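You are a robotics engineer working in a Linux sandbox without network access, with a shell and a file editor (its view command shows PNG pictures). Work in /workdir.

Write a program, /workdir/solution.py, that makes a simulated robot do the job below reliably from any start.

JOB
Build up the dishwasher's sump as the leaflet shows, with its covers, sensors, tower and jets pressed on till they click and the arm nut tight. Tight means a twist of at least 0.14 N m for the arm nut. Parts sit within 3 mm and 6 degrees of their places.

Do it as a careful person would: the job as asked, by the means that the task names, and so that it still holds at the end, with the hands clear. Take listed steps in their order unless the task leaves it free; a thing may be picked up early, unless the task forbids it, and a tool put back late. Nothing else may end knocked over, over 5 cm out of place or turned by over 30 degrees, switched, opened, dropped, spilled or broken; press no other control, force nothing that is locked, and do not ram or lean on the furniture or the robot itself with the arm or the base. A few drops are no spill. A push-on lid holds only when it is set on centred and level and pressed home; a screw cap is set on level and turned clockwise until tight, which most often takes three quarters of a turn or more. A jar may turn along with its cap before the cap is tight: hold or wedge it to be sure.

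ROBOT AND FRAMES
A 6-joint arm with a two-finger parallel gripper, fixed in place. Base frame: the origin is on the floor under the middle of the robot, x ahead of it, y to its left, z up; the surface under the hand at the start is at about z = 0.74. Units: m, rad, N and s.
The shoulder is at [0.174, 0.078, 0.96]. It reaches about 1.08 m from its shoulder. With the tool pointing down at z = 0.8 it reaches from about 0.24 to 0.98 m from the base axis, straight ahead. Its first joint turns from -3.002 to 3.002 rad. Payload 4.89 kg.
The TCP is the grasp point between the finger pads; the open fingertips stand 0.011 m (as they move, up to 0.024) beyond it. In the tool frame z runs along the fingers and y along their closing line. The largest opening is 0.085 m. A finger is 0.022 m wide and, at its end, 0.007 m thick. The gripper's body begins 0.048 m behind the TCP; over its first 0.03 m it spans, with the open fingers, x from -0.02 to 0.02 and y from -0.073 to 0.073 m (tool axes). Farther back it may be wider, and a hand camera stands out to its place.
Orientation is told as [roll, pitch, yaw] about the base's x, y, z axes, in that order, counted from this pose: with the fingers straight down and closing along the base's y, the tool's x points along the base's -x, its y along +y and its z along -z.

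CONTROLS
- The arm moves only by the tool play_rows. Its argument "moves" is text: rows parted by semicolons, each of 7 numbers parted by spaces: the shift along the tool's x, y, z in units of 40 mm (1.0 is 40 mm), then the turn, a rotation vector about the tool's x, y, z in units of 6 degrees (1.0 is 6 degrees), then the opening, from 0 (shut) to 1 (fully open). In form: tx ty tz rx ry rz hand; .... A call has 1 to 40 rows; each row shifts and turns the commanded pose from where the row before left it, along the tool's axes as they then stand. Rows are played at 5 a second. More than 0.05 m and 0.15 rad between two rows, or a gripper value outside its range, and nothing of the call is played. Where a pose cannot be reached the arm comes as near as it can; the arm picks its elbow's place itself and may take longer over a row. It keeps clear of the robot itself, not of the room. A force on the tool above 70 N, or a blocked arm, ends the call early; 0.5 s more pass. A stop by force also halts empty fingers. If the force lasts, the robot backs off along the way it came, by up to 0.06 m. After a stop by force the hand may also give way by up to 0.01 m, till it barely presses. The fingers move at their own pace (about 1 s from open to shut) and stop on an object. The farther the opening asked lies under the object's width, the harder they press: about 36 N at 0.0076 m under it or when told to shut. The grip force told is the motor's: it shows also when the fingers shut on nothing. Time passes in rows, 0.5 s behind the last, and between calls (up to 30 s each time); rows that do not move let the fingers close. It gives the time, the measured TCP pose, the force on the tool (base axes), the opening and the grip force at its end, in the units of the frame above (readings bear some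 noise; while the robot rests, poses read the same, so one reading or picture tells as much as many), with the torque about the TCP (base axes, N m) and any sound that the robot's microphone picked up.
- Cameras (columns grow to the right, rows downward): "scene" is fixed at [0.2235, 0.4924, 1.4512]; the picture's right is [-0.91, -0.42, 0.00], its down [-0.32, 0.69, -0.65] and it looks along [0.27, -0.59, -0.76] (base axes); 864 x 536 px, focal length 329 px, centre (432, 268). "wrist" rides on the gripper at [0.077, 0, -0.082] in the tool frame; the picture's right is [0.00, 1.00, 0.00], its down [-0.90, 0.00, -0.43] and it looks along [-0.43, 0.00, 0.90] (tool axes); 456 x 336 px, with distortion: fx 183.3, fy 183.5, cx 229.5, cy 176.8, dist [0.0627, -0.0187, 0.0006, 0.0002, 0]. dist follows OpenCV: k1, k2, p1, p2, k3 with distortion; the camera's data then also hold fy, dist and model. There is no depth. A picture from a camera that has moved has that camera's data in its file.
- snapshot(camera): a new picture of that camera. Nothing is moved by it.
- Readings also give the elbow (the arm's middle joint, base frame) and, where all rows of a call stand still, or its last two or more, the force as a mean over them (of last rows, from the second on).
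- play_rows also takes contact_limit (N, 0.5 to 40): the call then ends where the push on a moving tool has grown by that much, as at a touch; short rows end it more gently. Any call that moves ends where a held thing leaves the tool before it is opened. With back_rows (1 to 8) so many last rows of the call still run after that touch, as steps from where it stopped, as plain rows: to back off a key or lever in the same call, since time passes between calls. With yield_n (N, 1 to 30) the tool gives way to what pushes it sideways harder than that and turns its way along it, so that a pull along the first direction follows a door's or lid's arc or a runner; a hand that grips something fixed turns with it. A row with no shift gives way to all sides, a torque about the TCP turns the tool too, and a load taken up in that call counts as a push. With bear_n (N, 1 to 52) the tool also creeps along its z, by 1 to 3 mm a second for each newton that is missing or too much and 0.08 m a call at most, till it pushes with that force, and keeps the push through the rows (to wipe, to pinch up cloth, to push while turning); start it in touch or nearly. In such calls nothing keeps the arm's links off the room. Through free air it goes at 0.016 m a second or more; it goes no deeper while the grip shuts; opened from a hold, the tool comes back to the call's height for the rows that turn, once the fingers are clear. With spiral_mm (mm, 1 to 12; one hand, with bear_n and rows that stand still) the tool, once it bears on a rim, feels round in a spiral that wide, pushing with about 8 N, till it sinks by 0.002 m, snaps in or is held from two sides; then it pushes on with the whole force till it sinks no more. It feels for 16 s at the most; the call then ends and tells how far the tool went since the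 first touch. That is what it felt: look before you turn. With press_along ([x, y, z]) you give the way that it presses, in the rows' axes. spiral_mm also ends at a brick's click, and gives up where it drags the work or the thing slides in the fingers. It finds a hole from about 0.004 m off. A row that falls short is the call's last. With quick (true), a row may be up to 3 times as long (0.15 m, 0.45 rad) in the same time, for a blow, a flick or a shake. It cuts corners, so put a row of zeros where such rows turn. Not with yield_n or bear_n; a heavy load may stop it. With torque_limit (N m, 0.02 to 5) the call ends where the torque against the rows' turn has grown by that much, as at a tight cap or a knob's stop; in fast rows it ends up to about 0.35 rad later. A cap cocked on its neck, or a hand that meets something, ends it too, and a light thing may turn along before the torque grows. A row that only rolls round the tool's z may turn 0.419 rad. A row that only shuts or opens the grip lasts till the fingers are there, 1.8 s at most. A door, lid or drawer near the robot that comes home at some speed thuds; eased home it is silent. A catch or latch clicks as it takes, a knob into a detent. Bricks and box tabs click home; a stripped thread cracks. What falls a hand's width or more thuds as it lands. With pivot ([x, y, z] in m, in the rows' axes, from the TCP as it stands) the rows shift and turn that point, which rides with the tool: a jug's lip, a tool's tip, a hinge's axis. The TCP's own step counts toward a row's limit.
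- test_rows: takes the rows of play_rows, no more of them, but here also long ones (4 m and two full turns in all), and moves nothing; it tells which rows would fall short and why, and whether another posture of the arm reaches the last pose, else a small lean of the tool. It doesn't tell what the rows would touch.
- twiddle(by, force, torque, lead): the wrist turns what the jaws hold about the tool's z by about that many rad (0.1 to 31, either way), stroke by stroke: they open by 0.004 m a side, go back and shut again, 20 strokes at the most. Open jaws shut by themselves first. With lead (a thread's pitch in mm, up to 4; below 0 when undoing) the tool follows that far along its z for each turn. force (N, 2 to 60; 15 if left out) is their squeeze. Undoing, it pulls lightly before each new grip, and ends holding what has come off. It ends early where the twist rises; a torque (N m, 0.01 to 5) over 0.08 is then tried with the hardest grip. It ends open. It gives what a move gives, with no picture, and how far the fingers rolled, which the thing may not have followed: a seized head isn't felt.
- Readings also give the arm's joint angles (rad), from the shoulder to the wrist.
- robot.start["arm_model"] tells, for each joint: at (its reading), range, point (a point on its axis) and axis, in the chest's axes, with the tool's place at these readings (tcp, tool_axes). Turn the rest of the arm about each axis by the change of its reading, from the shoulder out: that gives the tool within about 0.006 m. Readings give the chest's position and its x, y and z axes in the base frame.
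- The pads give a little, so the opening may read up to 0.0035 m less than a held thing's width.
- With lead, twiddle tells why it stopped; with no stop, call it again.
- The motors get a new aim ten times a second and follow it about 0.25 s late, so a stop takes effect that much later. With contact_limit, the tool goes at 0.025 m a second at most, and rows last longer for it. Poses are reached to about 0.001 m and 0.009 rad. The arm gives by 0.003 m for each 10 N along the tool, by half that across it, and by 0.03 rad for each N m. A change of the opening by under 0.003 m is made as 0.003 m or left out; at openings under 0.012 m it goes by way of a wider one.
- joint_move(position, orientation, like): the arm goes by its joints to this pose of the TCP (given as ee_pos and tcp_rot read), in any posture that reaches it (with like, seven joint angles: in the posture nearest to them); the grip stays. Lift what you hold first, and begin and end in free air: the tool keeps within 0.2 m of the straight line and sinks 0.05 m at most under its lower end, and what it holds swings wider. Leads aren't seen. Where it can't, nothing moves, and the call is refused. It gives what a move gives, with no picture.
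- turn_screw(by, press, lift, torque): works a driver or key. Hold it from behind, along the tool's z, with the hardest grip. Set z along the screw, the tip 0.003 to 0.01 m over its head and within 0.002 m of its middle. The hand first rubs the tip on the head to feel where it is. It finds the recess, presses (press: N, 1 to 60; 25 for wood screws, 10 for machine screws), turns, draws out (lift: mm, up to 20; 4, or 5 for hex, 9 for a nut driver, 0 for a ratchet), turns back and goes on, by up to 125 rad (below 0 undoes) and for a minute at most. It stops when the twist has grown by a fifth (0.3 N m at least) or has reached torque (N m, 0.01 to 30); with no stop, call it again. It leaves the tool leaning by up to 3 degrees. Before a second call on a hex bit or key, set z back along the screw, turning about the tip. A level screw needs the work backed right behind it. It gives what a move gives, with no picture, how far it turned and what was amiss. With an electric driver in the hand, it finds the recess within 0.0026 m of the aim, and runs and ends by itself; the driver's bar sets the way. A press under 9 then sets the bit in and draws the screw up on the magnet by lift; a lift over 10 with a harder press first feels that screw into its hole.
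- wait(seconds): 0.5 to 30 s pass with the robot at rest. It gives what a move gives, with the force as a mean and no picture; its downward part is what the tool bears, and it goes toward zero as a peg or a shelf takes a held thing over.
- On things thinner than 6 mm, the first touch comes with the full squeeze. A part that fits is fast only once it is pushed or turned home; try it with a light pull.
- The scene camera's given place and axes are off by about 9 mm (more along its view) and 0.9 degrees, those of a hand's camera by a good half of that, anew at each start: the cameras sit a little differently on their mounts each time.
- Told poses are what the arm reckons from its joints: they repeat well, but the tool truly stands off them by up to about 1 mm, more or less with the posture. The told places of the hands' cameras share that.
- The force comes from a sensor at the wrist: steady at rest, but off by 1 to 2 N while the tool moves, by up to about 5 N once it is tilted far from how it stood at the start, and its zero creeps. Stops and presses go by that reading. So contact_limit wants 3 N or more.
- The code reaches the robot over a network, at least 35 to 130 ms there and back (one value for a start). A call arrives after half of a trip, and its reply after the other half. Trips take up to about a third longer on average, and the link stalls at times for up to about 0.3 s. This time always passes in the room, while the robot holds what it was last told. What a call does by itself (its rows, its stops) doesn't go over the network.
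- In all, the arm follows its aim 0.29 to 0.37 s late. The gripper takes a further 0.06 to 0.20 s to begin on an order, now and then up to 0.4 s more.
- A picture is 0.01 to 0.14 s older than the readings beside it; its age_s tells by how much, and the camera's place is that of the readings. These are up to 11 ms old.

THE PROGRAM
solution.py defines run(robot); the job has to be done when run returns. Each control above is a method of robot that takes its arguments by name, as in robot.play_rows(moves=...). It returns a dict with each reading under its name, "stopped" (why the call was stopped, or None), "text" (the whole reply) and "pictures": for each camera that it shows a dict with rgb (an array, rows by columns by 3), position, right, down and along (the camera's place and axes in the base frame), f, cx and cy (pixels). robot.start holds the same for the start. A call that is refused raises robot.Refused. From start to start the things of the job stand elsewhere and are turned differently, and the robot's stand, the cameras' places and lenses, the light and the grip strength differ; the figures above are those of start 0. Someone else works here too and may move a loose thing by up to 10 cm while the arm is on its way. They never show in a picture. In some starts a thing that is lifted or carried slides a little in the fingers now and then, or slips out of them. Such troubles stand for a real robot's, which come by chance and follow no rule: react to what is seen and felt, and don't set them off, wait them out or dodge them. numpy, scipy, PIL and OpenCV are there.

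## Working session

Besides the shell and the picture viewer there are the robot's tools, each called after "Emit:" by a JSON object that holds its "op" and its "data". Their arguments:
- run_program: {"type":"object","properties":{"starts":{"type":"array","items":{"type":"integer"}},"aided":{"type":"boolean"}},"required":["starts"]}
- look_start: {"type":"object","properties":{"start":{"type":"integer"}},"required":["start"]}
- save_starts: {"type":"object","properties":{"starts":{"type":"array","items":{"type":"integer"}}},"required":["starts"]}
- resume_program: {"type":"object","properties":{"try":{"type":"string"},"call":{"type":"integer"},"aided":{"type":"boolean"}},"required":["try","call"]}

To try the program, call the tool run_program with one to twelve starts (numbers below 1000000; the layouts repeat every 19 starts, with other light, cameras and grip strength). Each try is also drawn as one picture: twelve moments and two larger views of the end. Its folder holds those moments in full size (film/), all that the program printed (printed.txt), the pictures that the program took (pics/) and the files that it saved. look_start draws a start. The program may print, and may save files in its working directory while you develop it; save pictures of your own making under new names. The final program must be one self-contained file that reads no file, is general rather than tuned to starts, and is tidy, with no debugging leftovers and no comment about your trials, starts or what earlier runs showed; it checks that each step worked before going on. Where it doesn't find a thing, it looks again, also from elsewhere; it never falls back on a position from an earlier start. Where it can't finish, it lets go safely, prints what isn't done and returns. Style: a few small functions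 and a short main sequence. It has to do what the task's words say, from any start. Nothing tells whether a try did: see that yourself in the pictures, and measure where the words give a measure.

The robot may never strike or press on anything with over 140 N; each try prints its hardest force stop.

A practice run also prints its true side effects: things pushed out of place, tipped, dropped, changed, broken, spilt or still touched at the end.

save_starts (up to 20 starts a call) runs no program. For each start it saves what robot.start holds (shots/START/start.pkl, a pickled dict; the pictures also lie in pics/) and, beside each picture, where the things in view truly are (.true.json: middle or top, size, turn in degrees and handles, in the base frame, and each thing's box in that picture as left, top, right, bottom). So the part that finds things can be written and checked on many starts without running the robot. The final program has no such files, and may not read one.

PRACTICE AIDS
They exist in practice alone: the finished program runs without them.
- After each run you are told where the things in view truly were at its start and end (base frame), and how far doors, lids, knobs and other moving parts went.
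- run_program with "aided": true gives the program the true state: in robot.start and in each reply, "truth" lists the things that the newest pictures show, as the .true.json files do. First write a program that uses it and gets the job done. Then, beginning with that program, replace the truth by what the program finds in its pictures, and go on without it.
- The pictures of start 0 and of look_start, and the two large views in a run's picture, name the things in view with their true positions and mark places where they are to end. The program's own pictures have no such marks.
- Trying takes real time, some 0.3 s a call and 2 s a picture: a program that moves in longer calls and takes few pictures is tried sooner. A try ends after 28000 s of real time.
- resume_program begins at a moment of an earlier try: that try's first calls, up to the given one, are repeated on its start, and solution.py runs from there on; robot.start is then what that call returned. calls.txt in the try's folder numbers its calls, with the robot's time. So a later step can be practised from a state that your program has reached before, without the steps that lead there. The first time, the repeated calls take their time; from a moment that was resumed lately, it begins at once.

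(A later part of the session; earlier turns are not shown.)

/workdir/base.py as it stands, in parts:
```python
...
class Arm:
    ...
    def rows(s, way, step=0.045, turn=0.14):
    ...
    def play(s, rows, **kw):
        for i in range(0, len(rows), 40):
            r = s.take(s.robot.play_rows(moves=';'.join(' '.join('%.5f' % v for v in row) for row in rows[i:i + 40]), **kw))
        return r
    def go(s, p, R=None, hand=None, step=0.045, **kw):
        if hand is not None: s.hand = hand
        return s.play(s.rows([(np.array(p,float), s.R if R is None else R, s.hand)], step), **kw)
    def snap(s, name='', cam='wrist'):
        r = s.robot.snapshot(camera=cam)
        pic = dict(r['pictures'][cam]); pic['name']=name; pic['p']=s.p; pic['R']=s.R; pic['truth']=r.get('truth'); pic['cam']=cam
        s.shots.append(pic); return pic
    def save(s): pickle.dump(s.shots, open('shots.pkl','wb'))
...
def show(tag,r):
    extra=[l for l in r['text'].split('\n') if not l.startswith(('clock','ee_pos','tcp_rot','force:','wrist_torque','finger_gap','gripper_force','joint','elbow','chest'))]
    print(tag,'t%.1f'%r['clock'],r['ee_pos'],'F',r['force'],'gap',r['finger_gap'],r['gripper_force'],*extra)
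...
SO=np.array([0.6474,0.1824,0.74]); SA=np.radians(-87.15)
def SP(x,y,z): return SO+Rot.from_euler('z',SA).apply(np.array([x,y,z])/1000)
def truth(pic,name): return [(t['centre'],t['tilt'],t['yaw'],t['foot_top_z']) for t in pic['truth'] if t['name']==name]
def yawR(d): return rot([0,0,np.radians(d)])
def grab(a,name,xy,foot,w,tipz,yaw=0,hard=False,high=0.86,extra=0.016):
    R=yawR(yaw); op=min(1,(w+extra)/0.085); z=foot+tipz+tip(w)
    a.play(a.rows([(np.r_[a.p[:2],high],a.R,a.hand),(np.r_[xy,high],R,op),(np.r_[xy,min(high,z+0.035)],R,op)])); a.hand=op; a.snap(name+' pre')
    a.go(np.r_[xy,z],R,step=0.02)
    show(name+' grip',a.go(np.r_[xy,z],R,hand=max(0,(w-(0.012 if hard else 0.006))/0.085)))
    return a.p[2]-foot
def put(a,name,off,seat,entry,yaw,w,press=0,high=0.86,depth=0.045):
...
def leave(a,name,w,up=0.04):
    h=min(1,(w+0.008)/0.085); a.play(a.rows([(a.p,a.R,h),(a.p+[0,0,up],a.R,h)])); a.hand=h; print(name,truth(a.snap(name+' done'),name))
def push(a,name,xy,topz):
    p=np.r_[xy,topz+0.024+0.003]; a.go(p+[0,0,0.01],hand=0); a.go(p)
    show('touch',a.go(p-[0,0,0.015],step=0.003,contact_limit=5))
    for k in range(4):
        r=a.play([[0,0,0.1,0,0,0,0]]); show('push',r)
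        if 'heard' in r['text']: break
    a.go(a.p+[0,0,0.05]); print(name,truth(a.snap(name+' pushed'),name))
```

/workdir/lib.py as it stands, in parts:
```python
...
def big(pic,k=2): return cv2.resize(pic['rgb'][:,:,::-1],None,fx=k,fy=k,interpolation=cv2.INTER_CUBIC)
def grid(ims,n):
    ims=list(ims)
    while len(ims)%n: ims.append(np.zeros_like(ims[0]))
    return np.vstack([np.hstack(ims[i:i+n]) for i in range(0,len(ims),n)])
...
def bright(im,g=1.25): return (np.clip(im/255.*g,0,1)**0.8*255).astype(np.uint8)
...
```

```bash
cd /workdir; R=$(ls -d runs/*|tail -1); echo $R; cut -c1-105 $R/printed.txt | sed 's/stopped in row/ST/; s/mean force.*\]//' | head -70; grep -o "^[a-z]* t[0-9.]*\|heard.*" $R/printed.txt | grep -B1 heard; python3 - <<'E'
from lib import *
import glob
S=pickle.load(open(sorted(glob.glob('runs/*/shots.pkl'))[-1],'rb'))
cv2.imwrite('tmp/a.jpg',grid([bright(big(p,1.5),1.1)[170:470,192:492] for p in S],6),[1,92])
E
```

```text
runs/006_start0
soil sensor grip t7.1 [0.7076, -0.2312, 0.7826] F [-0.9, -0.5, 0.9] gap 0.0227 35.8
over t11.8 [0.576, 0.1739, 0.8142] F [0.6, -0.4, 0.1] gap 0.0227 35.6
down t13.6 [0.5765, 0.1742, 0.8007] F [-0.4, -0.3, 1.2] gap 0.0227 35.8 ST 6: the force on th
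foot at 22.1
press t14.4 [0.5766, 0.1741, 0.8005] F [-3.0, -0.6, 11.1] gap 0.0227 35.5
foot at 21.9
press t15.3 [0.577, 0.174, 0.8003] F [-2.2, 0.0, 19.2] gap 0.0227 35.5
foot at 21.7
press t16.2 [0.5768, 0.1741, 0.7992] F [-5.5, 0.7, 27.7] gap 0.0227 35.2 heard: snap
foot at 20.6
soil sensor [([0.576, 0.174, 0.775], 0, 87.0, [0.761, 0.788])]
diverter gear grip t24.8 [0.8243, -0.283, 0.7668] F [-0.7, -0.6, 0.2] gap 0.0185 20.9
over t29.8 [0.6479, 0.1816, 0.8109] F [-0.6, -0.1, 0.5] gap 0.0185 20.8
down t32.1 [0.6477, 0.1821, 0.7862] F [-0.7, 0.2, 0.2] gap 0.0175 18.5 ST 9: the force on the
foot at 19.4
diverter gear [([0.647, 0.182, 0.764], 0, 23.0, [0.76, 0.769])]
diverter disc grip t39.4 [0.8185, -0.1445, 0.7741] F [-0.4, -0.6, 0.2] gap 0.0161 22.4
over t43.5 [0.6475, 0.1822, 0.8139] F [-0.4, -0.6, -0.2] gap 0.0157 22.1
down t45.4 [0.648, 0.1824, 0.7988] F [0.0, -0.3, 0.9] gap 0.0157 22.2 ST 6: the force on the 
foot at 28.7
diverter disc [([0.648, 0.182, 0.776], 0, -78.0, [0.769, 0.783])]
spray tower grip t52.2 [0.8153, -0.0477, 0.8041] F [-0.1, 0.4, 2.1] gap 0.0255 35.8
over t55.9 [0.6467, 0.1823, 0.8495] F [-0.4, -0.1, 0.2] gap 0.0255 35.8
down t57.9 [0.6478, 0.1823, 0.8331] F [-1.1, 0.4, 0.4] gap 0.0255 35.7 ST 7: the force on the
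foot at 33.0
press t58.8 [0.6479, 0.1823, 0.8329] F [-2.7, 0.2, 9.0] gap 0.0255 35.1
foot at 32.8
press t59.6 [0.6476, 0.1828, 0.832] F [-5.5, 0.8, 15.8] gap 0.0255 35.8 heard: snap
foot at 31.9
spray tower [([0.648, 0.182, 0.816], 0, -87.0, [0.772, 0.861])]
fine filter grip t68.7 [0.6711, 0.4802, 0.8007] F [-0.8, -1.1, 0.4] gap 0.0581 20.9
over t72.0 [0.6441, 0.2585, 0.8547] F [-0.6, -1.0, 0.5] gap 0.0581 21.1
down t75.4 [0.6443, 0.2587, 0.8165] F [-0.7, -0.5, 1.0] gap 0.0581 20.5 ST 12: the force on t
foot at 19.8
fine filter [([0.644, 0.259, 0.785], 0, -106.0, [0.76, 0.809])]
flat screen grip t81.6 [0.8042, 0.4742, 0.7739] F [-0.2, -1.4, 2.0] gap 0.0668 35.9
over t85.2 [0.6446, 0.2587, 0.8857] F [-0.5, -0.6, -0.6] gap 0.0668 35.5
down t89.0 [0.6427, 0.2583, 0.8325] F [-0.8, -0.7, -0.2] gap 0.0668 35.5 ST 16: the force on 
foot at 70.6
flat screen [([0.645, 0.226, 0.802], 0, -86.0, [0.795, 0.808])]
coarse filter grip t95.2 [0.6854, 0.3986, 0.7995] F [-0.6, -0.6, 0.6] gap 0.0059 34.2
over t100.0 [0.644, 0.2586, 0.8809] F [-0.4, -0.8, 0.2] gap 0.0059 34.5
down t103.4 [0.6441, 0.2587, 0.8385] F [-0.5, -0.4, 0.9] gap 0.0059 35.0 ST 12: the force on 
foot at 43.0
coarse filter [([0.644, 0.258, 0.805], 0, -87.0, [0.783, 0.827])]
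arm bearing grip t110.0 [0.5901, 0.5187, 0.7694] F [-0.8, -0.7, 3.0] gap 0.0255 21.6
over t114.7 [0.6463, 0.1824, 0.8888] F [-0.8, -0.1, 0.2] gap 0.0255 20.9
down t117.8 [0.6477, 0.1825, 0.8533] F [-0.5, -0.4, 0.7] gap 0.0255 21.1 ST 12: the force on 
foot at 87.9
arm bearing [([0.647, 0.182, 0.831], 0, -177.0, [0.828, 0.834])]
short spray arm grip t125.2 [0.7088, 0.5683, 0.7681] F [-0.8, -0.8, -0.1] gap 0.0441 35.8
over t129.7 [0.6475, 0.1831, 0.8882] F [-0.9, -1.0, -0.7] gap 0.0441 35.5
down t132.4 [0.6478, 0.1823, 0.8582] F [-0.3, -0.5, 0.6] gap 0.0441 36.1 ST 10: the force on 
foot at 94.1
short spray arm [([0.648, 0.181, 0.845], 0, -87.0, [0.834, 0.856])]
arm nut grip t140.0 [0.5922, 0.4395, 0.7708] F [0.0, -0.1, 1.1] gap 0.0301 35.7
over t145.5 [0.646, 0.1826, 0.8908] F [-0.6, -0.9, 0.4] gap 0.0297 36.0
down t146.8 [0.6461, 0.1823, 0.8873] F [0.1, -0.4, 1.0] gap 0.0297 36.4 ST 3: the force on th
foot at 120.5
wall 494.24780678749084
press t16.2
heard: snap
--
press t59.6
heard: snap
```

View /workdir/tmp/a.jpg

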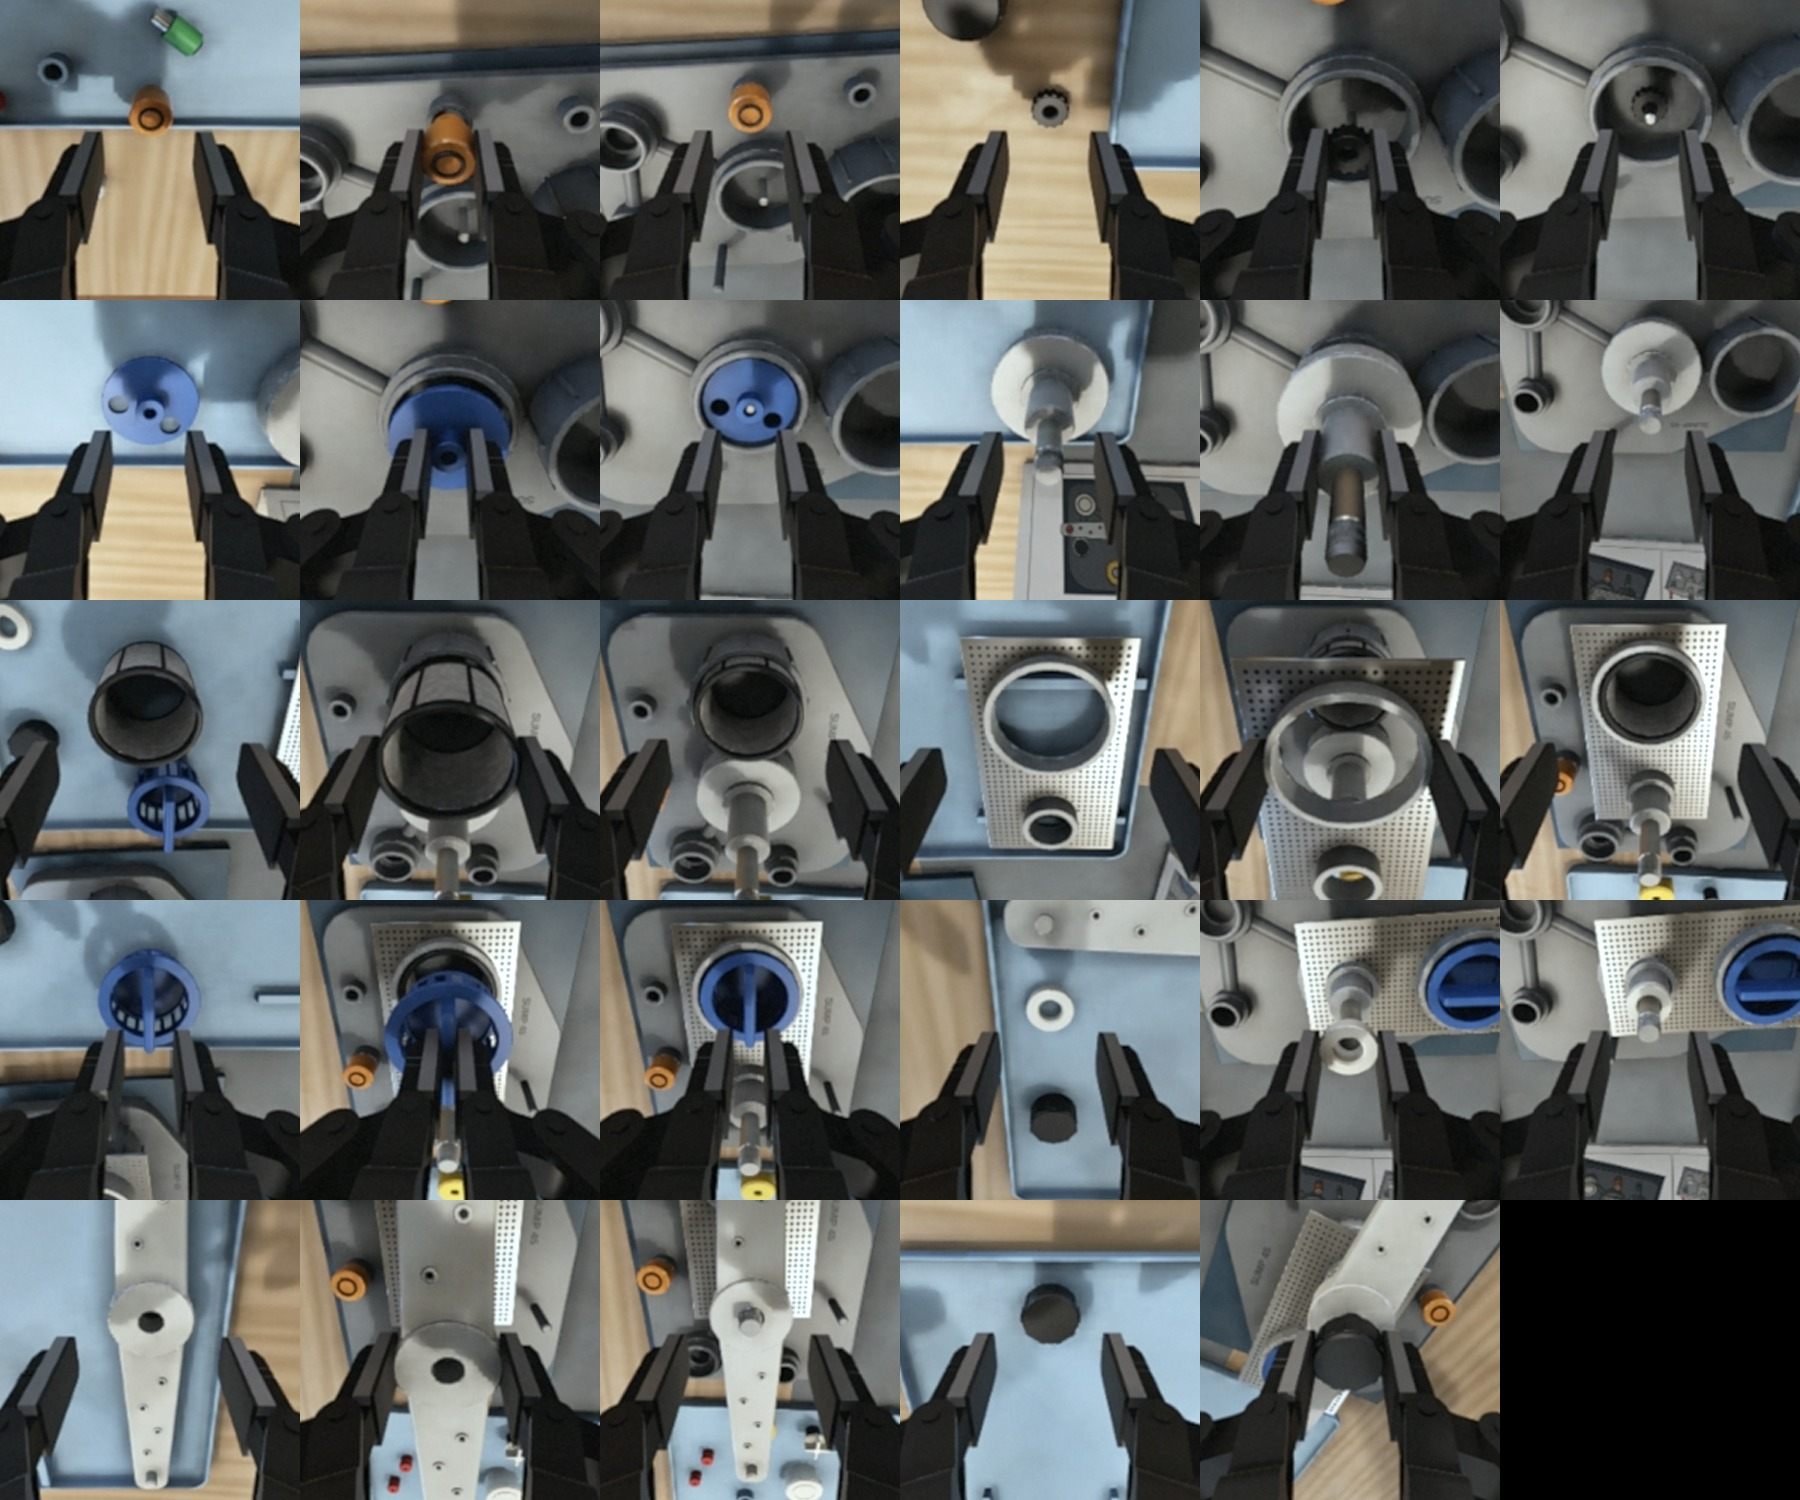

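```bash
cd /workdir; cat base.py > solution.py; cat >> solution.py <<'E'
def run(robot):
    a = Arm(robot); t0=time.time(); a.hand=(0.030-0.012)/0.085
    def stroke():
        for i in range(6):
            r=a.play([[0,0,0,0,0,3.75,a.hand]]*2,bear_n=5,torque_limit=0.2); show('turn',r); print('   yaw',np.degrees(r['tcp_rot'][2]).round(),r['wrist_torque'])
            if r['stopped']: return True
    for k in range(3):
        if stroke(): break
        h=a.hand; a.play([[0,0,0,0,0,0,0.5]]+[[0,0,0,0,0,-3.75,0.5]]*12+[[0,0,0,0,0,0,h]]); pic=a.snap('regrip'); print(truth(pic,'arm nut'),truth(pic,'short spray arm'))
    show('rest',a.play([[0,0,0,0,0,0,a.hand]])); print(a.r['wrist_torque'])
    leave(a,'arm nut',0.030); print(truth(a.shots[-1],'short spray arm'),truth(a.shots[-1],'spray tower'),truth(a.shots[-1],'dishwasher sump'))
    arm=truth(a.shots[-1],'short spray arm')[0]; ang=np.radians(arm[2])
    a.go(a.p,yawR(np.degrees(a.r['tcp_rot'][2])/2)); a.go(a.p,yawR(0))
    for xy,sg in (((0.590,-0.115),1),((0.606,-0.074),-1)):
        n='end jet'; off=grab(a,n,xy,0.744,0.015,0.003,hard=True,high=0.92)
        q=np.array(arm[0])+sg*0.124*np.array([np.cos(ang),np.sin(ang),0]); s=Rot.from_euler('z',-SA).apply(q-SO)*1000
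        ok=put(a,n,off,s[:2],116,0,0.015,press=3,high=0.91); leave(a,n,0.015)
        if not ok: push(a,n,q[:2],0.865)
        print(truth(a.shots[-1],'short spray arm'))
    n='heat probe'; c=np.array([0.721,-0.188,0.751]); u=np.array([np.cos(np.radians(-37)),np.sin(np.radians(-37)),0]); Z=np.array([0,0,1.])
    def lean(u,t,side):
        z=-Z*np.cos(t)-u*np.sin(t); x=side*(Z*np.sin(t)-u*np.cos(t)); return np.array([x,np.cross(z,x),z]).T
    t=np.radians(50); R=lean(u,t,1)
    A=c+u*0.008; A[2]=0.7455
    p=A-R@[-0.011,0,0.024]
    a.play(a.rows([(np.r_[a.p[:2],0.92],a.R,0.35),(np.r_[p[:2],0.90],R,0.35),(p+[0,0,0.03],R,0.35)])); a.hand=0.35; a.snap('probe pre')
    a.go(p,R,step=0.015); show('grip',a.go(p,R,hand=0.05))
    loc=a.R.T@(c-u*0.014-a.p)
    R2=lean(np.array([1.,0,0]),np.radians(40),-1)
    print('axis',R2@R.T@u)
    p=np.array([0.47,-0.15,0.744])-R2@loc
    a.play(a.rows([(a.p+[0,0,0.07],R,a.hand),(p+[0,0,0.07],R2,a.hand),(p,R2,a.hand)])); a.go(p,R2); a.snap('probe over'); a.snap('s','scene')
    show('down',a.go(p-[0,0,0.012],R2,step=0.002,contact_limit=4)); print(a.p+a.R@loc)
    leave(a,n,0.02)
    a.go(a.p+[0,0,0.02],yawR(0)); pic=a.snap('probe up'); pr=truth(pic,n); print(pr)
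    if pr and pr[0][1]<10:
        off=grab(a,n,pr[0][0][:2],0.74,0.014,0.015,hard=True,high=0.84)
        ok=put(a,n,off,(-60,-72),32,-87,0.014,press=3); leave(a,n,0.014)
        if not ok: push(a,n,SP(-60,-72,0)[:2],0.79)
    print('wall',time.time()-t0)
    a.save()
E
```

```text
(no output)
```

Emit:
{"op": "resume_program", "data": {"try": "runs/006_start0", "call": 105, "aided": true}}

```text
start 0: the program ran to its end; ended at 283 s after 111 calls; force stops 0; side effects: none; picture: runs/007_start0/film.png
truly, at the start (base frame, m): dishwasher sump middle [0.648, 0.182, 0.767], turned -87.0 degrees; check valve middle [0.612, -0.233, 0.757], turned 26.0 degrees; drain rotor middle [0.73, -0.028, 0.758], turned -90.0 degrees; flood float middle [0.664, -0.013, 0.754], turned 49.0 degrees; diverter gear middle [0.824, -0.283, 0.744], turned 13.0 degrees; diverter disc middle [0.818, -0.145, 0.751], turned -90.0 degrees; fine filter middle [0.671, 0.481, 0.768], turned -109.0 degrees; flat screen middle [0.805, 0.44, 0.758], turned -90.0 degrees; coarse filter middle [0.685, 0.398, 0.766], turned -90.0 degrees; arm bearing middle [0.59, 0.519, 0.747], turned 93.0 degrees; short spray arm middle [0.71, 0.568, 0.755], turned 0.0 degrees; valve cap middle [0.767, -0.32, 0.75], turned -39.0 degrees; drain cover middle [0.727, -0.111, 0.754], turned 169.0 degrees; float stop middle [0.668, -0.299, 0.747], turned 151.0 degrees; soil sensor middle [0.708, -0.231, 0.757], turned -3.0 degrees; heat probe middle [0.72, -0.19, 0.751], turned 80.0 degrees
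truly, at the end (base frame, m): dishwasher sump middle [0.647, 0.182, 0.767], turned -87.0 degrees; check valve middle [0.612, -0.233, 0.757], turned 26.0 degrees; flood float middle [0.664, -0.013, 0.754], turned 49.0 degrees; fine filter middle [0.643, 0.258, 0.785], turned -106.0 degrees; flat screen middle [0.644, 0.225, 0.801], turned -87.0 degrees; coarse filter middle [0.644, 0.257, 0.805], turned -88.0 degrees; short spray arm middle [0.646, 0.181, 0.845], turned -88.0 degrees; soil sensor middle [0.576, 0.173, 0.775], turned 87.0 degrees; heat probe middle [0.47, -0.151, 0.754], turned -15.0 degrees; spray tower middle [0.646, 0.182, 0.816], turned -87.0 degrees; end jet middle [0.641, 0.303, 0.855], turned -109.0 degrees; blue filter tray middle [0.71, 0.48, 0.746], turned -90.0 degrees; blue valve tray middle [0.71, -0.12, 0.747], turned -90.0 degrees; sump leaflet middle [0.984, 0.138, 0.873], turned -92.0 degrees
0.4, 0.3] gap 0.0147 35.3
down t226.2 [0.6402, 0.3044, 0.8678] F [-1.1, -0.1, 2.5] gap 0.0147 35.5 stopped in row 8: the force on the tool changed by as much as was asked; the commanded pose now lies on the row's line, as far along as the tool got
foot at 100.3
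press t227.0 [0.6394, 0.3048, 0.8669] F [-0.6, 0.8, 7.7] gap 0.0147 35.7
foot at 99.4
press t227.9 [0.64, 0.305, 0.8656] F [-1.2, -0.2, 13.6] gap 0.0147 35.5
foot at 98.1
press t228.7 [0.6401, 0.3051, 0.8653] F [-1.8, 0.2, 20.9] gap 0.0147 35.8
foot at 97.8
end jet []
touch t234.9 [0.6394, 0.3057, 0.8774] F [-0.6, -0.5, 0.2] gap 0.0 28.4
push t235.8 [0.6402, 0.3054, 0.8764] F [-1.0, -1.2, 6.6] gap 0.0 28.4
push t236.6 [0.6401, 0.3055, 0.8757] F [-1.4, -0.7, 12.9] gap 0.0 25.7
push t237.5 [0.6408, 0.3053, 0.8748] F [-2.0, -1.6, 19.3] gap 0.0 25.7
push t238.4 [0.6412, 0.3053, 0.874] F [-2.9, -0.8, 25.3] gap 0.0 25.8 heard: snap
end jet []
[([0.646, 0.181, 0.845], 0, -88.0, [0.834, 0.856])]
grip t246.5 [0.7362, -0.1997, 0.7697] F [-2.6, 2.6, 2.7] gap 0.014 31.8
axis [-6.54334121e-17  1.40524337e-17  1.00000000e+00]
down t254.4 [0.4889, -0.1499, 0.7734] F [-3.1, -0.4, -0.3] gap 0.014 31.6 stopped in row 4: the force on the tool changed by as much as was asked; the commanded pose now lies on the row's line, as far along as the tool got
[ 0.47009308 -0.14993791  0.74027943]
heat probe [([0.47, -0.151, 0.754], 0, -15.0, [0.74, 0.768])]
[([0.47, -0.151, 0.754], 0, -15.0, [0.74, 0.768])]
heat probe grip t261.3 [0.485, -0.1537, 0.839] F [-2.6, 0.8, 0.4] gap 0.0018 0.1 out of reach, approached as far as the arm can: row 1 (row 1: joint 6 at its end (1 is at the shoulder); short by 0.003 m and 0.122 rad)
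over t266.3 [0.5727, 0.2382, 0.8738] F [-1.0, -0.4, 0.6] gap 0.0018 0.1
down t269.4 [0.5727, 0.2381, 0.8299] F [-0.7, -0.7, 0.9] gap 0.0018 0.0
foot at -9.1
press t270.3 [0.5727, 0.2379, 0.826] F [-0.8, -0.6, 0.4] gap 0.0018 0.0
foot at -13.0
press t271.1 [0.5725, 0.2381, 0.8217] F [0.1, -0.2, 0.2] gap 0.0018 0.2
foot at -17.3
press t272.0 [0.5727, 0.2381, 0.8178] F [-0.6, -0.5, -0.4] gap 0.0018 0.0
foot at -21.2
heat probe []
touch t278.4 [0.5729, 0.2382, 0.8019] F [-0.8, -0.7, 0.3] gap 0.0 29.0
push t279.2 [0.5728, 0.2384, 0.7976] F [-0.6, -0.6, 0.2] gap 0.0 28.8
push t280.1 [0.5727, 0.2383, 0.7961] F [-2.6, -0.9, 5.8] gap 0.0 29.2
push t280.9 [0.5727, 0.2383, 0.7961] F [-4.2, -1.0, 15.2] gap 0.0 28.9
push t281.8 [0.5727, 0.2383, 0.7961] F [-6.8, -2.0, 24.8] gap 0.0 26.5
heat probe []
wall 1058.0576112270355
```

```bash
cd /workdir; cat > log.sh <<'E'
R=${1:-$(ls -d runs/*|tail -1)}; sed 's/stopped in row/ST/; s/mean force: \[[^]]*\]//; s/the force on the tool changed by as much as was asked//; s/; the commanded pose now lies.*got//' $R/printed.txt | cut -c1-${2:-200}
E
sh log.sh | head -45; python3 - <<'E'
from lib import *
import glob
S=pickle.load(open(sorted(glob.glob('runs/*/shots.pkl'))[-1],'rb'))
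cv2.imwrite('tmp/a.jpg',grid([bright(big(p,1.5),1.1)[170:470,192:492] for p in S if p['cam']=='wrist'],6),[1,92])
E
```

```text
turn t148.1 [0.646, 0.182, 0.8872] F [-4.8, -2.0, 3.0] gap 0.0297 35.8
   yaw 75.0 [0.06, -0.21, 0.05]
turn t149.2 [0.6459, 0.1821, 0.8869] F [-4.2, -1.2, 4.9] gap 0.0297 35.7
   yaw 30.0 [-0.14, -0.06, 0.05]
turn t150.3 [0.6461, 0.1825, 0.8866] F [-4.6, -0.6, 4.8] gap 0.0297 35.9
   yaw -15.0 [-0.07, 0.09, 0.05]
turn t151.5 [0.6462, 0.1825, 0.8863] F [-1.4, -0.2, 5.3] gap 0.0297 35.9
   yaw -60.0 [0.01, 0.2, 0.06]
turn t152.6 [0.6463, 0.1824, 0.8861] F [-2.3, -0.7, 3.1] gap 0.0297 35.6
   yaw -105.0 [0.07, -0.05, 0.05]
turn t153.7 [0.6463, 0.1822, 0.8858] F [-0.9, -0.4, 4.8] gap 0.0297 35.8
   yaw -150.0 [0.03, -0.03, 0.06]
[([0.646, 0.182, 0.866], 0, 113.0, [0.859, 0.874])] [([0.646, 0.181, 0.845], 0, -87.0, [0.834, 0.856])]
turn t160.0 [0.646, 0.1823, 0.8837] F [-6.0, -2.7, 6.5] gap 0.0297 36.1
   yaw 75.0 [0.05, -0.04, 0.06]
turn t161.1 [0.6459, 0.1824, 0.8835] F [-5.5, -2.5, 5.4] gap 0.0297 36.1
   yaw 30.0 [-0.01, -0.02, 0.05]
turn t162.2 [0.646, 0.1826, 0.8832] F [-5.5, -2.7, 4.2] gap 0.0297 35.6
   yaw -15.0 [0.05, -0.07, 0.05]
turn t163.3 [0.646, 0.1827, 0.883] F [-1.8, -1.4, 3.4] gap 0.0297 36.0
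   yaw -60.0 [0.06, -0.08, 0.03]
turn t164.5 [0.6461, 0.1826, 0.8828] F [-2.4, -1.8, 4.1] gap 0.0297 35.6
   yaw -105.0 [0.11, -0.08, 0.05]
turn t165.6 [0.6464, 0.1826, 0.8829] F [-1.8, -2.0, 4.6] gap 0.0297 35.8
   yaw -150.0 [0.14, 0.01, 0.05]
[([0.646, 0.182, 0.865], 0, -157.0, [0.858, 0.873])] [([0.646, 0.181, 0.845], 0, -87.0, [0.834, 0.856])]
turn t172.1 [0.6462, 0.1824, 0.8806] F [-1.7, -0.6, 5.0] gap 0.0297 36.2
   yaw 75.0 [0.01, 0.04, 0.07]
turn t173.2 [0.6463, 0.1824, 0.8804] F [-2.0, -0.6, 4.4] gap 0.0297 36.1
   yaw 30.0 [0.06, -0.03, 0.06]
turn t174.3 [0.6462, 0.1825, 0.8801] F [-1.8, -0.5, 4.6] gap 0.0297 36.0
   yaw -15.0 [0.09, 0.06, 0.05]
turn t175.4 [0.6462, 0.1824, 0.8799] F [-2.2, -0.5, 4.7] gap 0.0297 35.0
   yaw -60.0 [0.04, -0.03, 0.06]
turn t176.6 [0.6461, 0.1824, 0.8796] F [-3.3, -0.5, 4.6] gap 0.0297 35.7
   yaw -105.0 [-0.06, -0.24, 0.05]
turn t177.7 [0.6459, 0.1825, 0.8793] F [-4.8, -1.6, 4.8] gap 0.0297 36.0
   yaw -150.0 [-0.03, 0.01, 0.05]
[([0.646, 0.182, 0.864], 0, -68.0, [0.856, 0.871])] [([0.646, 0.181, 0.845], 0, -87.0, [0.834, 0.856])]
rest t183.9 [0.6462, 0.1823, 0.8775] F [-1.6, -1.3, 0.8] gap 0.0297 35.7 
[0.05, 0.0, 0.02]
arm nut [([0.646, 0.182, 0.864], 0, -68.0, [0.856, 0.871])]
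[([0.646, 0.181, 0.845], 0, -87.0, [0.834, 0.856])] [([0.646, 0.182, 0.816], 0, -87.0, [0.772, 0.86])] [([0.647, 0.182, 0.767], 0, -87.0, [0.74, 0.795])]
end jet grip t195.2 [0.5897, -0.1157, 0.7714] F [-0.5, 0.0, 0.8] gap 0.0147 36.2
over t198.9 [0.6521, 0.0566, 0.8866] F [-0.5, -0.5, 0.2] gap 0.0147 35.8
```

View /workdir/tmp/a.jpg

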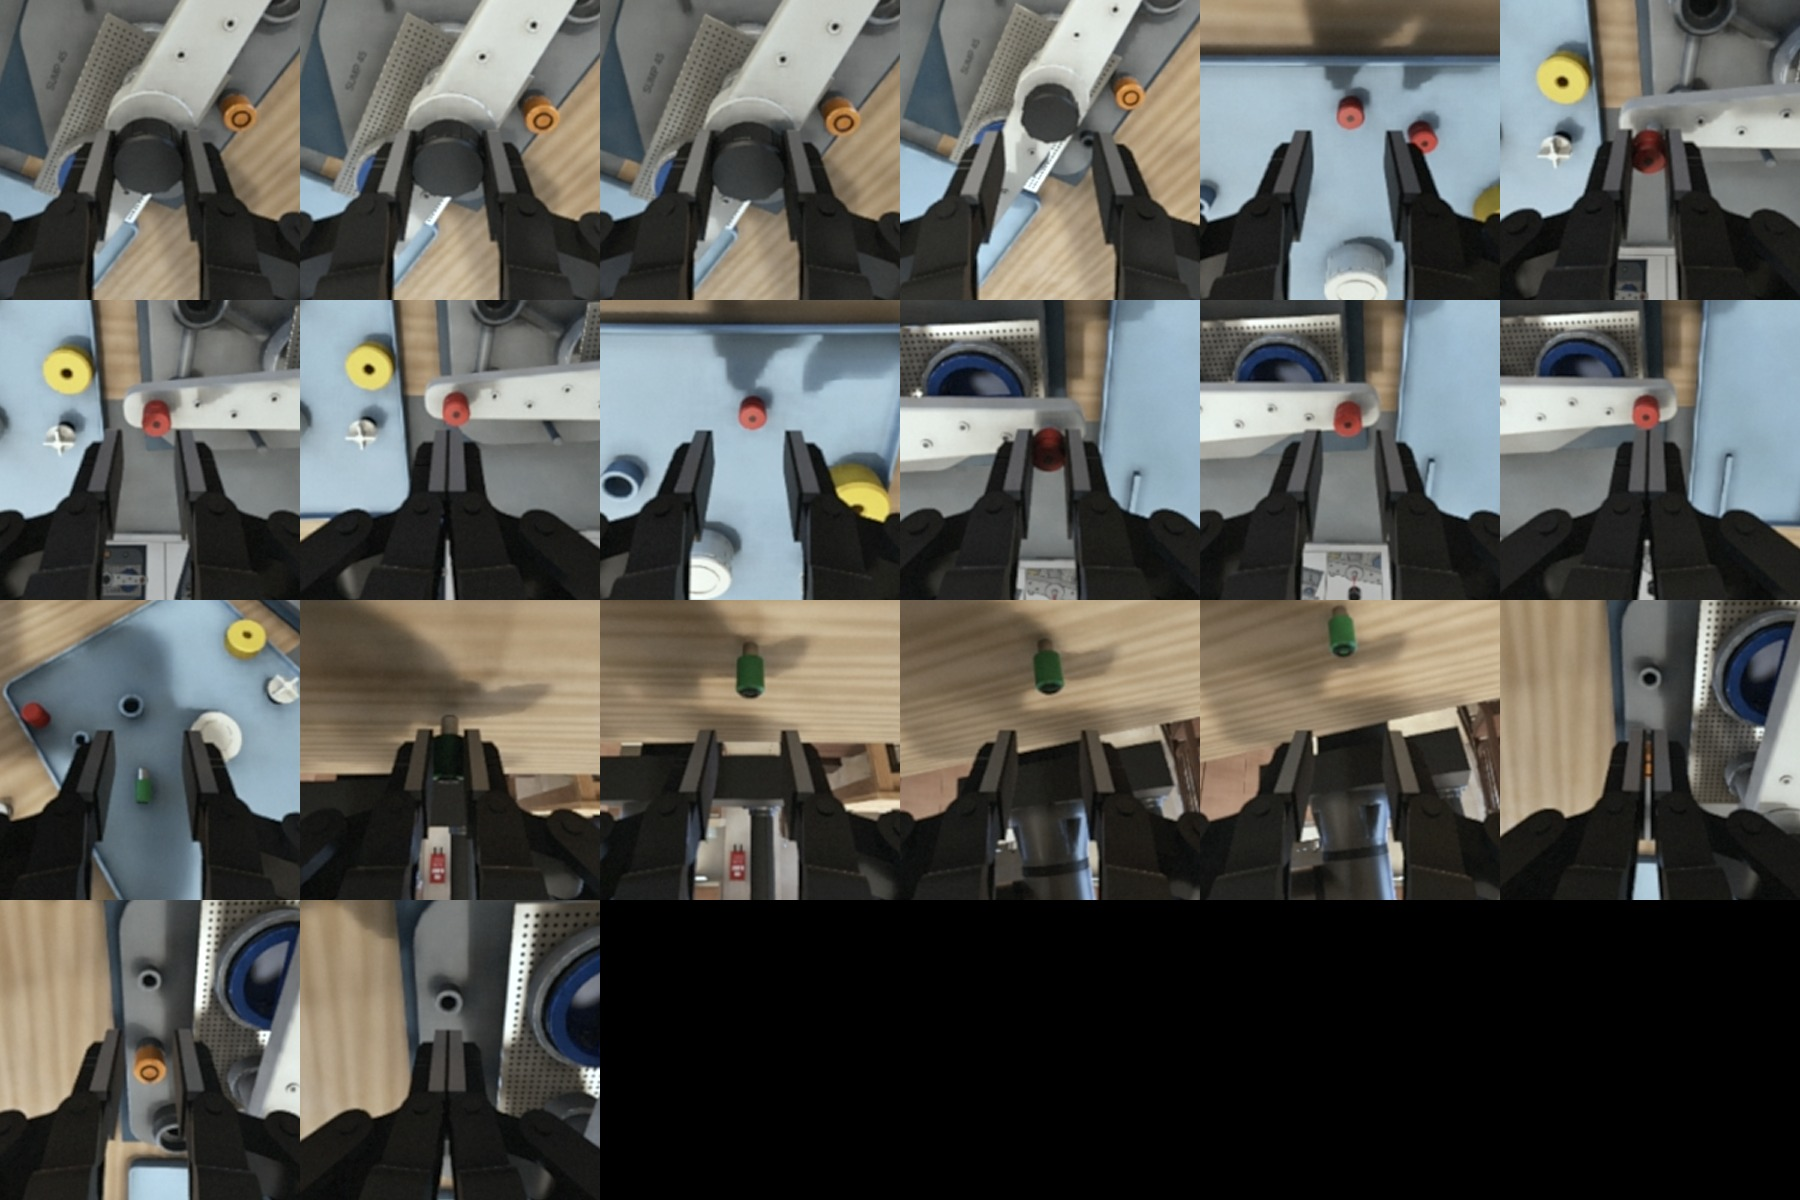

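```bash
cd /workdir; sh log.sh | sed -n 46,62p; cat base.py > solution.py; cat >> solution.py <<'E'
def run(robot):
    a = Arm(robot); t0=time.time(); print('t0',t0)
    a.go([0.62,0.22,1.10],yawR(0)); pic=a.snap('overview')
    T={t['name']:np.array(t['centre']) for t in pic['truth']}
    s=T['dishwasher sump']; o=T['diverter disc']-[0.818,-0.145,0.751]
    for p,yaw in (([0.70,0.54,0.91],0),([0.76,0.44,0.91],0)): a.go(o+p,yawR(yaw)); a.snap('large')
    for d,yaw in (([0.0,-0.02],-75),([0.02,0],0),([0.0,0.02],75)): a.go(np.r_[s[:2]+d,0.875],yawR(yaw)); a.snap('sump')
    for p,yaw in (([0.70,-0.10,0.91],0),([0.76,-0.22,0.91],0)): a.go(o+p,yawR(yaw)); pic=a.snap('small')
    T.update({t['name']:np.array(t['centre']) for t in pic['truth']})
    for n in ('heat probe','float stop'):
        if n in T: a.go(T[n]+[0,0,0.11],hand=0.4); a.go(T[n]+[0,0,0.06],hand=0.4); a.snap(n)
    a.save(); print('wall',time.time()-t0,time.time())
E
```

```text
down t201.2 [0.6534, 0.0573, 0.8654] F [-0.7, -0.4, 2.2] gap 0.0147 35.9 ST 9: 
foot at 98.0
press t202.1 [0.6527, 0.0574, 0.8631] F [-0.8, 0.8, 5.6] gap 0.0147 35.5
foot at 95.7
press t203.0 [0.6531, 0.0575, 0.8613] F [-0.9, 0.2, 10.9] gap 0.0147 36.1
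foot at 93.9
press t203.8 [0.6529, 0.0576, 0.8599] F [-1.4, 0.7, 15.0] gap 0.0147 35.6
foot at 92.5
end jet []
touch t210.0 [0.6533, 0.0562, 0.8776] F [-0.6, -0.4, 0.5] gap 0.0 28.8
push t210.9 [0.6532, 0.0562, 0.8736] F [-0.6, -0.1, 0.3] gap 0.0 29.2
push t211.7 [0.6532, 0.0562, 0.8701] F [-0.2, -0.5, 1.1] gap 0.0 28.7
push t212.6 [0.6531, 0.0563, 0.867] F [-1.2, -2.6, 3.7] gap 0.0 28.6
push t213.5 [0.6534, 0.056, 0.865] F [-0.2, -1.2, 6.3] gap 0.0 28.9
end jet []
[([0.646, 0.182, 0.845], 0, -87.0, [0.834, 0.856])]
end jet grip t219.6 [0.6063, -0.0741, 0.7715] F [-1.1, 0.9, 3.0] gap 0.0147 35.7
```

Emit:
{"op": "run_program", "data": {"starts": [1,6,7,9], "aided": true}}

```text
start 1: the program ran to its end; ended at 27 s after 22 calls; force stops 0; side effects: none; picture: runs/008_start1/film.png
truly, at the start (base frame, m): dishwasher sump middle [0.742, 0.284, 0.767], turned -85.0 degrees; check valve middle [0.78, -0.035, 0.757], turned -139.0 degrees; drain rotor middle [0.816, 0.085, 0.758], turned 19.0 degrees; flood float middle [0.755, 0.065, 0.754], turned -90.0 degrees; diverter gear middle [0.918, -0.117, 0.748], turned -90.0 degrees; diverter disc middle [0.918, -0.045, 0.751], turned -90.0 degrees; fine filter middle [0.785, 0.585, 0.768], turned -90.0 degrees; flat screen middle [0.905, 0.54, 0.758], turned -90.0 degrees; coarse filter middle [0.785, 0.498, 0.766], turned -90.0 degrees; arm bearing middle [0.718, 0.597, 0.747], turned 76.0 degrees; short spray arm middle [0.81, 0.668, 0.755], turned 0.0 degrees; valve cap middle [0.91, -0.205, 0.75], turned 49.0 degrees; drain cover middle [0.83, 0.005, 0.754], turned -90.0 degrees; float stop middle [0.854, -0.205, 0.747], turned -148.0 degrees; soil sensor middle [0.726, -0.054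, 0.757], turned -134.0 degrees; heat probe middle [0.793, -0.072, 0.751], turned -91.0 degrees
truly, at the end (base frame, m): dishwasher sump middle [0.742, 0.284, 0.767], turned -85.0 degrees; check valve middle [0.78, -0.035, 0.757], turned -139.0 degrees; drain rotor middle [0.816, 0.085, 0.758], turned 19.0 degrees; flood float middle [0.755, 0.065, 0.754], turned -90.0 degrees; diverter gear middle [0.918, -0.117, 0.748], turned -90.0 degrees; diverter disc middle [0.918, -0.045, 0.751], turned -90.0 degrees; valve cap middle [0.91, -0.205, 0.75], turned 49.0 degrees; drain cover middle [0.83, 0.005, 0.754], turned -90.0 degrees; float stop middle [0.854, -0.205, 0.747], turned -148.0 degrees; soil sensor middle [0.726, -0.054, 0.757], turned -134.0 degrees; heat probe middle [0.793, -0.072, 0.751], turned -91.0 degrees; spray tower middle [0.915, 0.052, 0.788], turned -90.0 degrees; end jet middle [0.675, 0.073, 0.75], turned -91.0 degrees; end jet middle [0.69, -0.015, 0.75], turned -90.0 degrees; blue valve tray middle [0.81, -0.02, 0.747], turned -90.0 degrees
t0 1798476713.0457091
wall 70.74721550941467 1798476783.7929258

start 6: the program ran to its end; ended at 28 s after 22 calls; force stops 0; side effects: none; picture: runs/008_start6/film.png
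truly, at the start (base frame, m): dishwasher sump middle [0.668, 0.279, 0.767], turned 12.0 degrees; check valve middle [0.78, -0.06, 0.757], turned -90.0 degrees; drain rotor middle [0.78, 0.072, 0.758], turned -90.0 degrees; flood float middle [0.654, 0.052, 0.754], turned 175.0 degrees; diverter gear middle [0.868, -0.117, 0.748], turned -90.0 degrees; diverter disc middle [0.868, -0.045, 0.751], turned -90.0 degrees; fine filter middle [0.735, 0.585, 0.768], turned -90.0 degrees; flat screen middle [0.855, 0.54, 0.758], turned -90.0 degrees; coarse filter middle [0.735, 0.498, 0.766], turned -90.0 degrees; arm bearing middle [0.626, 0.589, 0.747], turned -46.0 degrees; short spray arm middle [0.76, 0.668, 0.755], turned 0.0 degrees; valve cap middle [0.753, -0.114, 0.754], turned -40.0 degrees; drain cover middle [0.78, 0.005, 0.754], turned -90.0 degrees; float stop middle [0.67, -0.046, 0.751], turned 81.0 degrees; soil sensor middle [0.689, -0.109, 0.757], turned 54.0 degrees; heat probe middle [0.815, -0.241, 0.747], turned -146.0 degrees
truly, at the end (base frame, m): dishwasher sump middle [0.668, 0.279, 0.767], turned 12.0 degrees; check valve middle [0.78, -0.06, 0.757], turned -90.0 degrees; drain rotor middle [0.78, 0.072, 0.758], turned -90.0 degrees; flood float middle [0.654, 0.052, 0.754], turned 175.0 degrees; diverter gear middle [0.868, -0.117, 0.748], turned -90.0 degrees; diverter disc middle [0.868, -0.045, 0.751], turned -90.0 degrees; fine filter middle [0.735, 0.585, 0.768], turned -90.0 degrees; flat screen middle [0.855, 0.54, 0.758], turned -90.0 degrees; coarse filter middle [0.735, 0.498, 0.766], turned -90.0 degrees; arm bearing middle [0.626, 0.589, 0.747], turned -46.0 degrees; short spray arm middle [0.76, 0.668, 0.755], turned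 0.0 degrees; valve cap middle [0.753, -0.114, 0.754], turned -40.0 degrees; drain cover middle [0.78, 0.005, 0.754], turned -90.0 degrees; float stop middle [0.67, -0.046, 0.751], turned 81.0 degrees; soil sensor middle [0.689, -0.109, 0.757], turned 54.0 degrees; heat probe middle [0.815, -0.241, 0.747], turned -146.0 degrees
t0 1798476713.0522163
wall 73.6059057712555 1798476786.6581242

start 7: the program ran to its end; ended at 28 s after 22 calls; force stops 0; side effects: none; picture: runs/008_start7/film.png
truly, at the start (base frame, m): dishwasher sump middle [0.655, 0.197, 0.767], turned 168.0 degrees; check valve middle [0.857, -0.307, 0.753], turned 171.0 degrees; drain rotor middle [0.78, -0.028, 0.758], turned -90.0 degrees; flood float middle [0.705, -0.035, 0.754], turned -90.0 degrees; diverter gear middle [0.868, -0.217, 0.748], turned -90.0 degrees; diverter disc middle [0.868, -0.145, 0.751], turned -90.0 degrees; fine filter middle [0.766, 0.491, 0.768], turned -91.0 degrees; flat screen middle [0.855, 0.44, 0.758], turned -90.0 degrees; coarse filter middle [0.735, 0.398, 0.766], turned -90.0 degrees; short spray arm middle [0.76, 0.568, 0.755], turned 0.0 degrees; valve cap middle [0.669, -0.284, 0.75], turned 29.0 degrees; drain cover middle [0.78, -0.095, 0.754], turned -90.0 degrees; float stop middle [0.718, -0.202, 0.751], turned 109.0 degrees; soil sensor middle [0.665, -0.169, 0.757], turned 54.0 degrees; heat probe middle [0.726, -0.15, 0.751], turned 28.0 degrees; spray tower middle [0.865, -0.048, 0.788], turned -90.0 degrees
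truly, at the end (base frame, m): dishwasher sump middle [0.655, 0.197, 0.767], turned 168.0 degrees; check valve middle [0.857, -0.307, 0.753], turned 171.0 degrees; drain rotor middle [0.78, -0.028, 0.758], turned -90.0 degrees; flood float middle [0.705, -0.035, 0.754], turned -90.0 degrees; diverter gear middle [0.868, -0.217, 0.748], turned -90.0 degrees; diverter disc middle [0.868, -0.145, 0.751], turned -90.0 degrees; fine filter middle [0.766, 0.491, 0.768], turned -91.0 degrees; flat screen middle [0.855, 0.44, 0.758], turned -90.0 degrees; coarse filter middle [0.735, 0.398, 0.766], turned -90.0 degrees; short spray arm middle [0.76, 0.568, 0.755], turned 0.0 degrees; valve cap middle [0.669, -0.284, 0.75], turned 29.0 degrees; drain cover middle [0.78, -0.095, 0.754], turned -90.0 degrees; float stop middle [0.718, -0.202, 0.751], turned 109.0 degrees; soil sensor middle [0.665, -0.169, 0.757], turned 54.0 degrees; heat probe middle [0.726, -0.15, 0.751], turned 28.0 degrees; spray tower middle [0.865, -0.048, 0.788], turned -90.0 degrees
t0 1798476713.194836
wall 71.22279810905457 1798476784.4176364

start 9: the program ran to its end; ended at 28 s after 22 calls; force stops 0; side effects: none; picture: runs/008_start9/film.png
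truly, at the start (base frame, m): dishwasher sump middle [0.746, 0.18, 0.767], turned 91.0 degrees; check valve middle [0.819, -0.191, 0.757], turned 5.0 degrees; drain rotor middle [0.842, -0.006, 0.758], turned 114.0 degrees; flood float middle [0.719, -0.014, 0.754], turned -174.0 degrees; diverter gear middle [0.918, -0.217, 0.748], turned -90.0 degrees; diverter disc middle [0.918, -0.145, 0.751], turned -90.0 degrees; fine filter middle [0.775, 0.484, 0.768], turned -90.0 degrees; flat screen middle [0.895, 0.44, 0.758], turned -90.0 degrees; coarse filter middle [0.776, 0.397, 0.766], turned -90.0 degrees; arm bearing middle [0.837, 0.378, 0.747], turned -11.0 degrees; short spray arm middle [0.8, 0.568, 0.755], turned 0.0 degrees; valve cap middle [0.788, -0.317, 0.75], turned -132.0 degrees; drain cover middle [0.83, -0.095, 0.754], turned -90.0 degrees; float stop middle [0.711, -0.186, 0.751], turned 84.0 degrees; soil sensor middle [0.89, -0.346, 0.753], turned -114.0 degrees; heat probe middle [0.72, -0.232, 0.751], turned 29.0 degrees
truly, at the end (base frame, m): dishwasher sump middle [0.746, 0.18, 0.767], turned 91.0 degrees; check valve middle [0.819, -0.191, 0.757], turned 5.0 degrees; drain rotor middle [0.842, -0.006, 0.758], turned 114.0 degrees; flood float middle [0.719, -0.014, 0.754], turned -174.0 degrees; diverter gear middle [0.918, -0.217, 0.748], turned -90.0 degrees; diverter disc middle [0.918, -0.145, 0.751], turned -90.0 degrees; fine filter middle [0.775, 0.484, 0.768], turned -90.0 degrees; flat screen middle [0.895, 0.44, 0.758], turned -90.0 degrees; coarse filter middle [0.776, 0.397, 0.766], turned -90.0 degrees; arm bearing middle [0.837, 0.378, 0.747], turned -11.0 degrees; short spray arm middle [0.8, 0.568, 0.755], turned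 0.0 degrees; valve cap middle [0.788, -0.317, 0.75], turned -132.0 degrees; drain cover middle [0.83, -0.095, 0.754], turned -90.0 degrees; float stop middle [0.711, -0.186, 0.751], turned 84.0 degrees; heat probe middle [0.72, -0.232, 0.751], turned 29.0 degrees; spray tower middle [0.915, -0.048, 0.788], turned -90.0 degrees
t0 1798476713.0495296
wall 71.96219825744629 1798476785.0117307
```

```bash
cd /workdir; ls runs
```

```text
002_start1
003_start0
004_start0
005_start0
006_start0
007_start0
008_start1
008_start6
008_start7
008_start9
```

```bash
cd /workdir; cat base.py > solution.py; cat >> solution.py <<'E'
def run(robot):
    a = Arm(robot); t0=time.time(); a.hand=h=(0.030-0.012)/0.085
    def T(tag,r): show(tag,r); print('   yaw',np.degrees(r['tcp_rot'][2]).round(),r['wrist_torque'],'wall',round(time.time()-t0))
    def back(n): a.play([[0,0,-0.03,0,0,0,0.47]]+[[0,0,0,0,0,-3.9,0.47]]*n+[[0,0,0,0,0,0,h]])
    T('s1',a.play([[0,0,0,0,0,3.9,h]]*12,bear_n=4,torque_limit=0.15)); back(13)
    T('s2',a.play([[0,0,0.0033,0,0,3.9,h]]*13,torque_limit=0.15)); back(13)
    T('s3',a.play([[0,0,0.0033,0,0,3.9,h]]*10,torque_limit=0.15))
    done=False
    for k in range(3):
        for i in range(3 if k==0 else 6):
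            r=a.play([[0,0,0.0016,0,0,1.95,h]]*(2 if k==0 else 4),torque_limit=0.06); T('slow',r)
            if r['stopped']: done=True; break
        if done: break
        back(12)
    for i in range(8):
        r=a.play([[0,0,0,0,0,0.5,h]]); T('fine',r)
        if abs(r['wrist_torque'][2])>0.22: break
    leave(a,'arm nut',0.030); pic=a.shots[-1]; print(truth(pic,'short spray arm'),truth(pic,'spray tower'),truth(pic,'dishwasher sump'))
    arm=truth(pic,'short spray arm')[0]; ang=np.radians(arm[2])
    a.go(a.p,yawR(np.degrees(a.r['tcp_rot'][2])/2)); a.go(a.p,yawR(0))
    for xy,sg in (((0.590,-0.115),1),):
        n='end jet'; off=grab(a,n,xy,0.744,0.015,0.003,hard=True,high=0.91)
        q=np.array(arm[0])+sg*0.124*np.array([np.cos(ang),np.sin(ang),0]); s=Rot.from_euler('z',-SA).apply(q-SO)*1000
        ok=put(a,n,off,s[:2],116,0,0.015,press=7,high=0.90); a.snap('s','scene'); leave(a,n,0.015)
        if not ok: push(a,n,q[:2],0.858)
        print([(t['name'],t['centre'],t['tilt'],t['yaw']) for t in a.shots[-1]['truth'] if t['name'] in ('end jet','short spray arm','spray tower','dishwasher sump')])
    print('wall',time.time()-t0)
    a.save()
E
```

```text
(no output)
```

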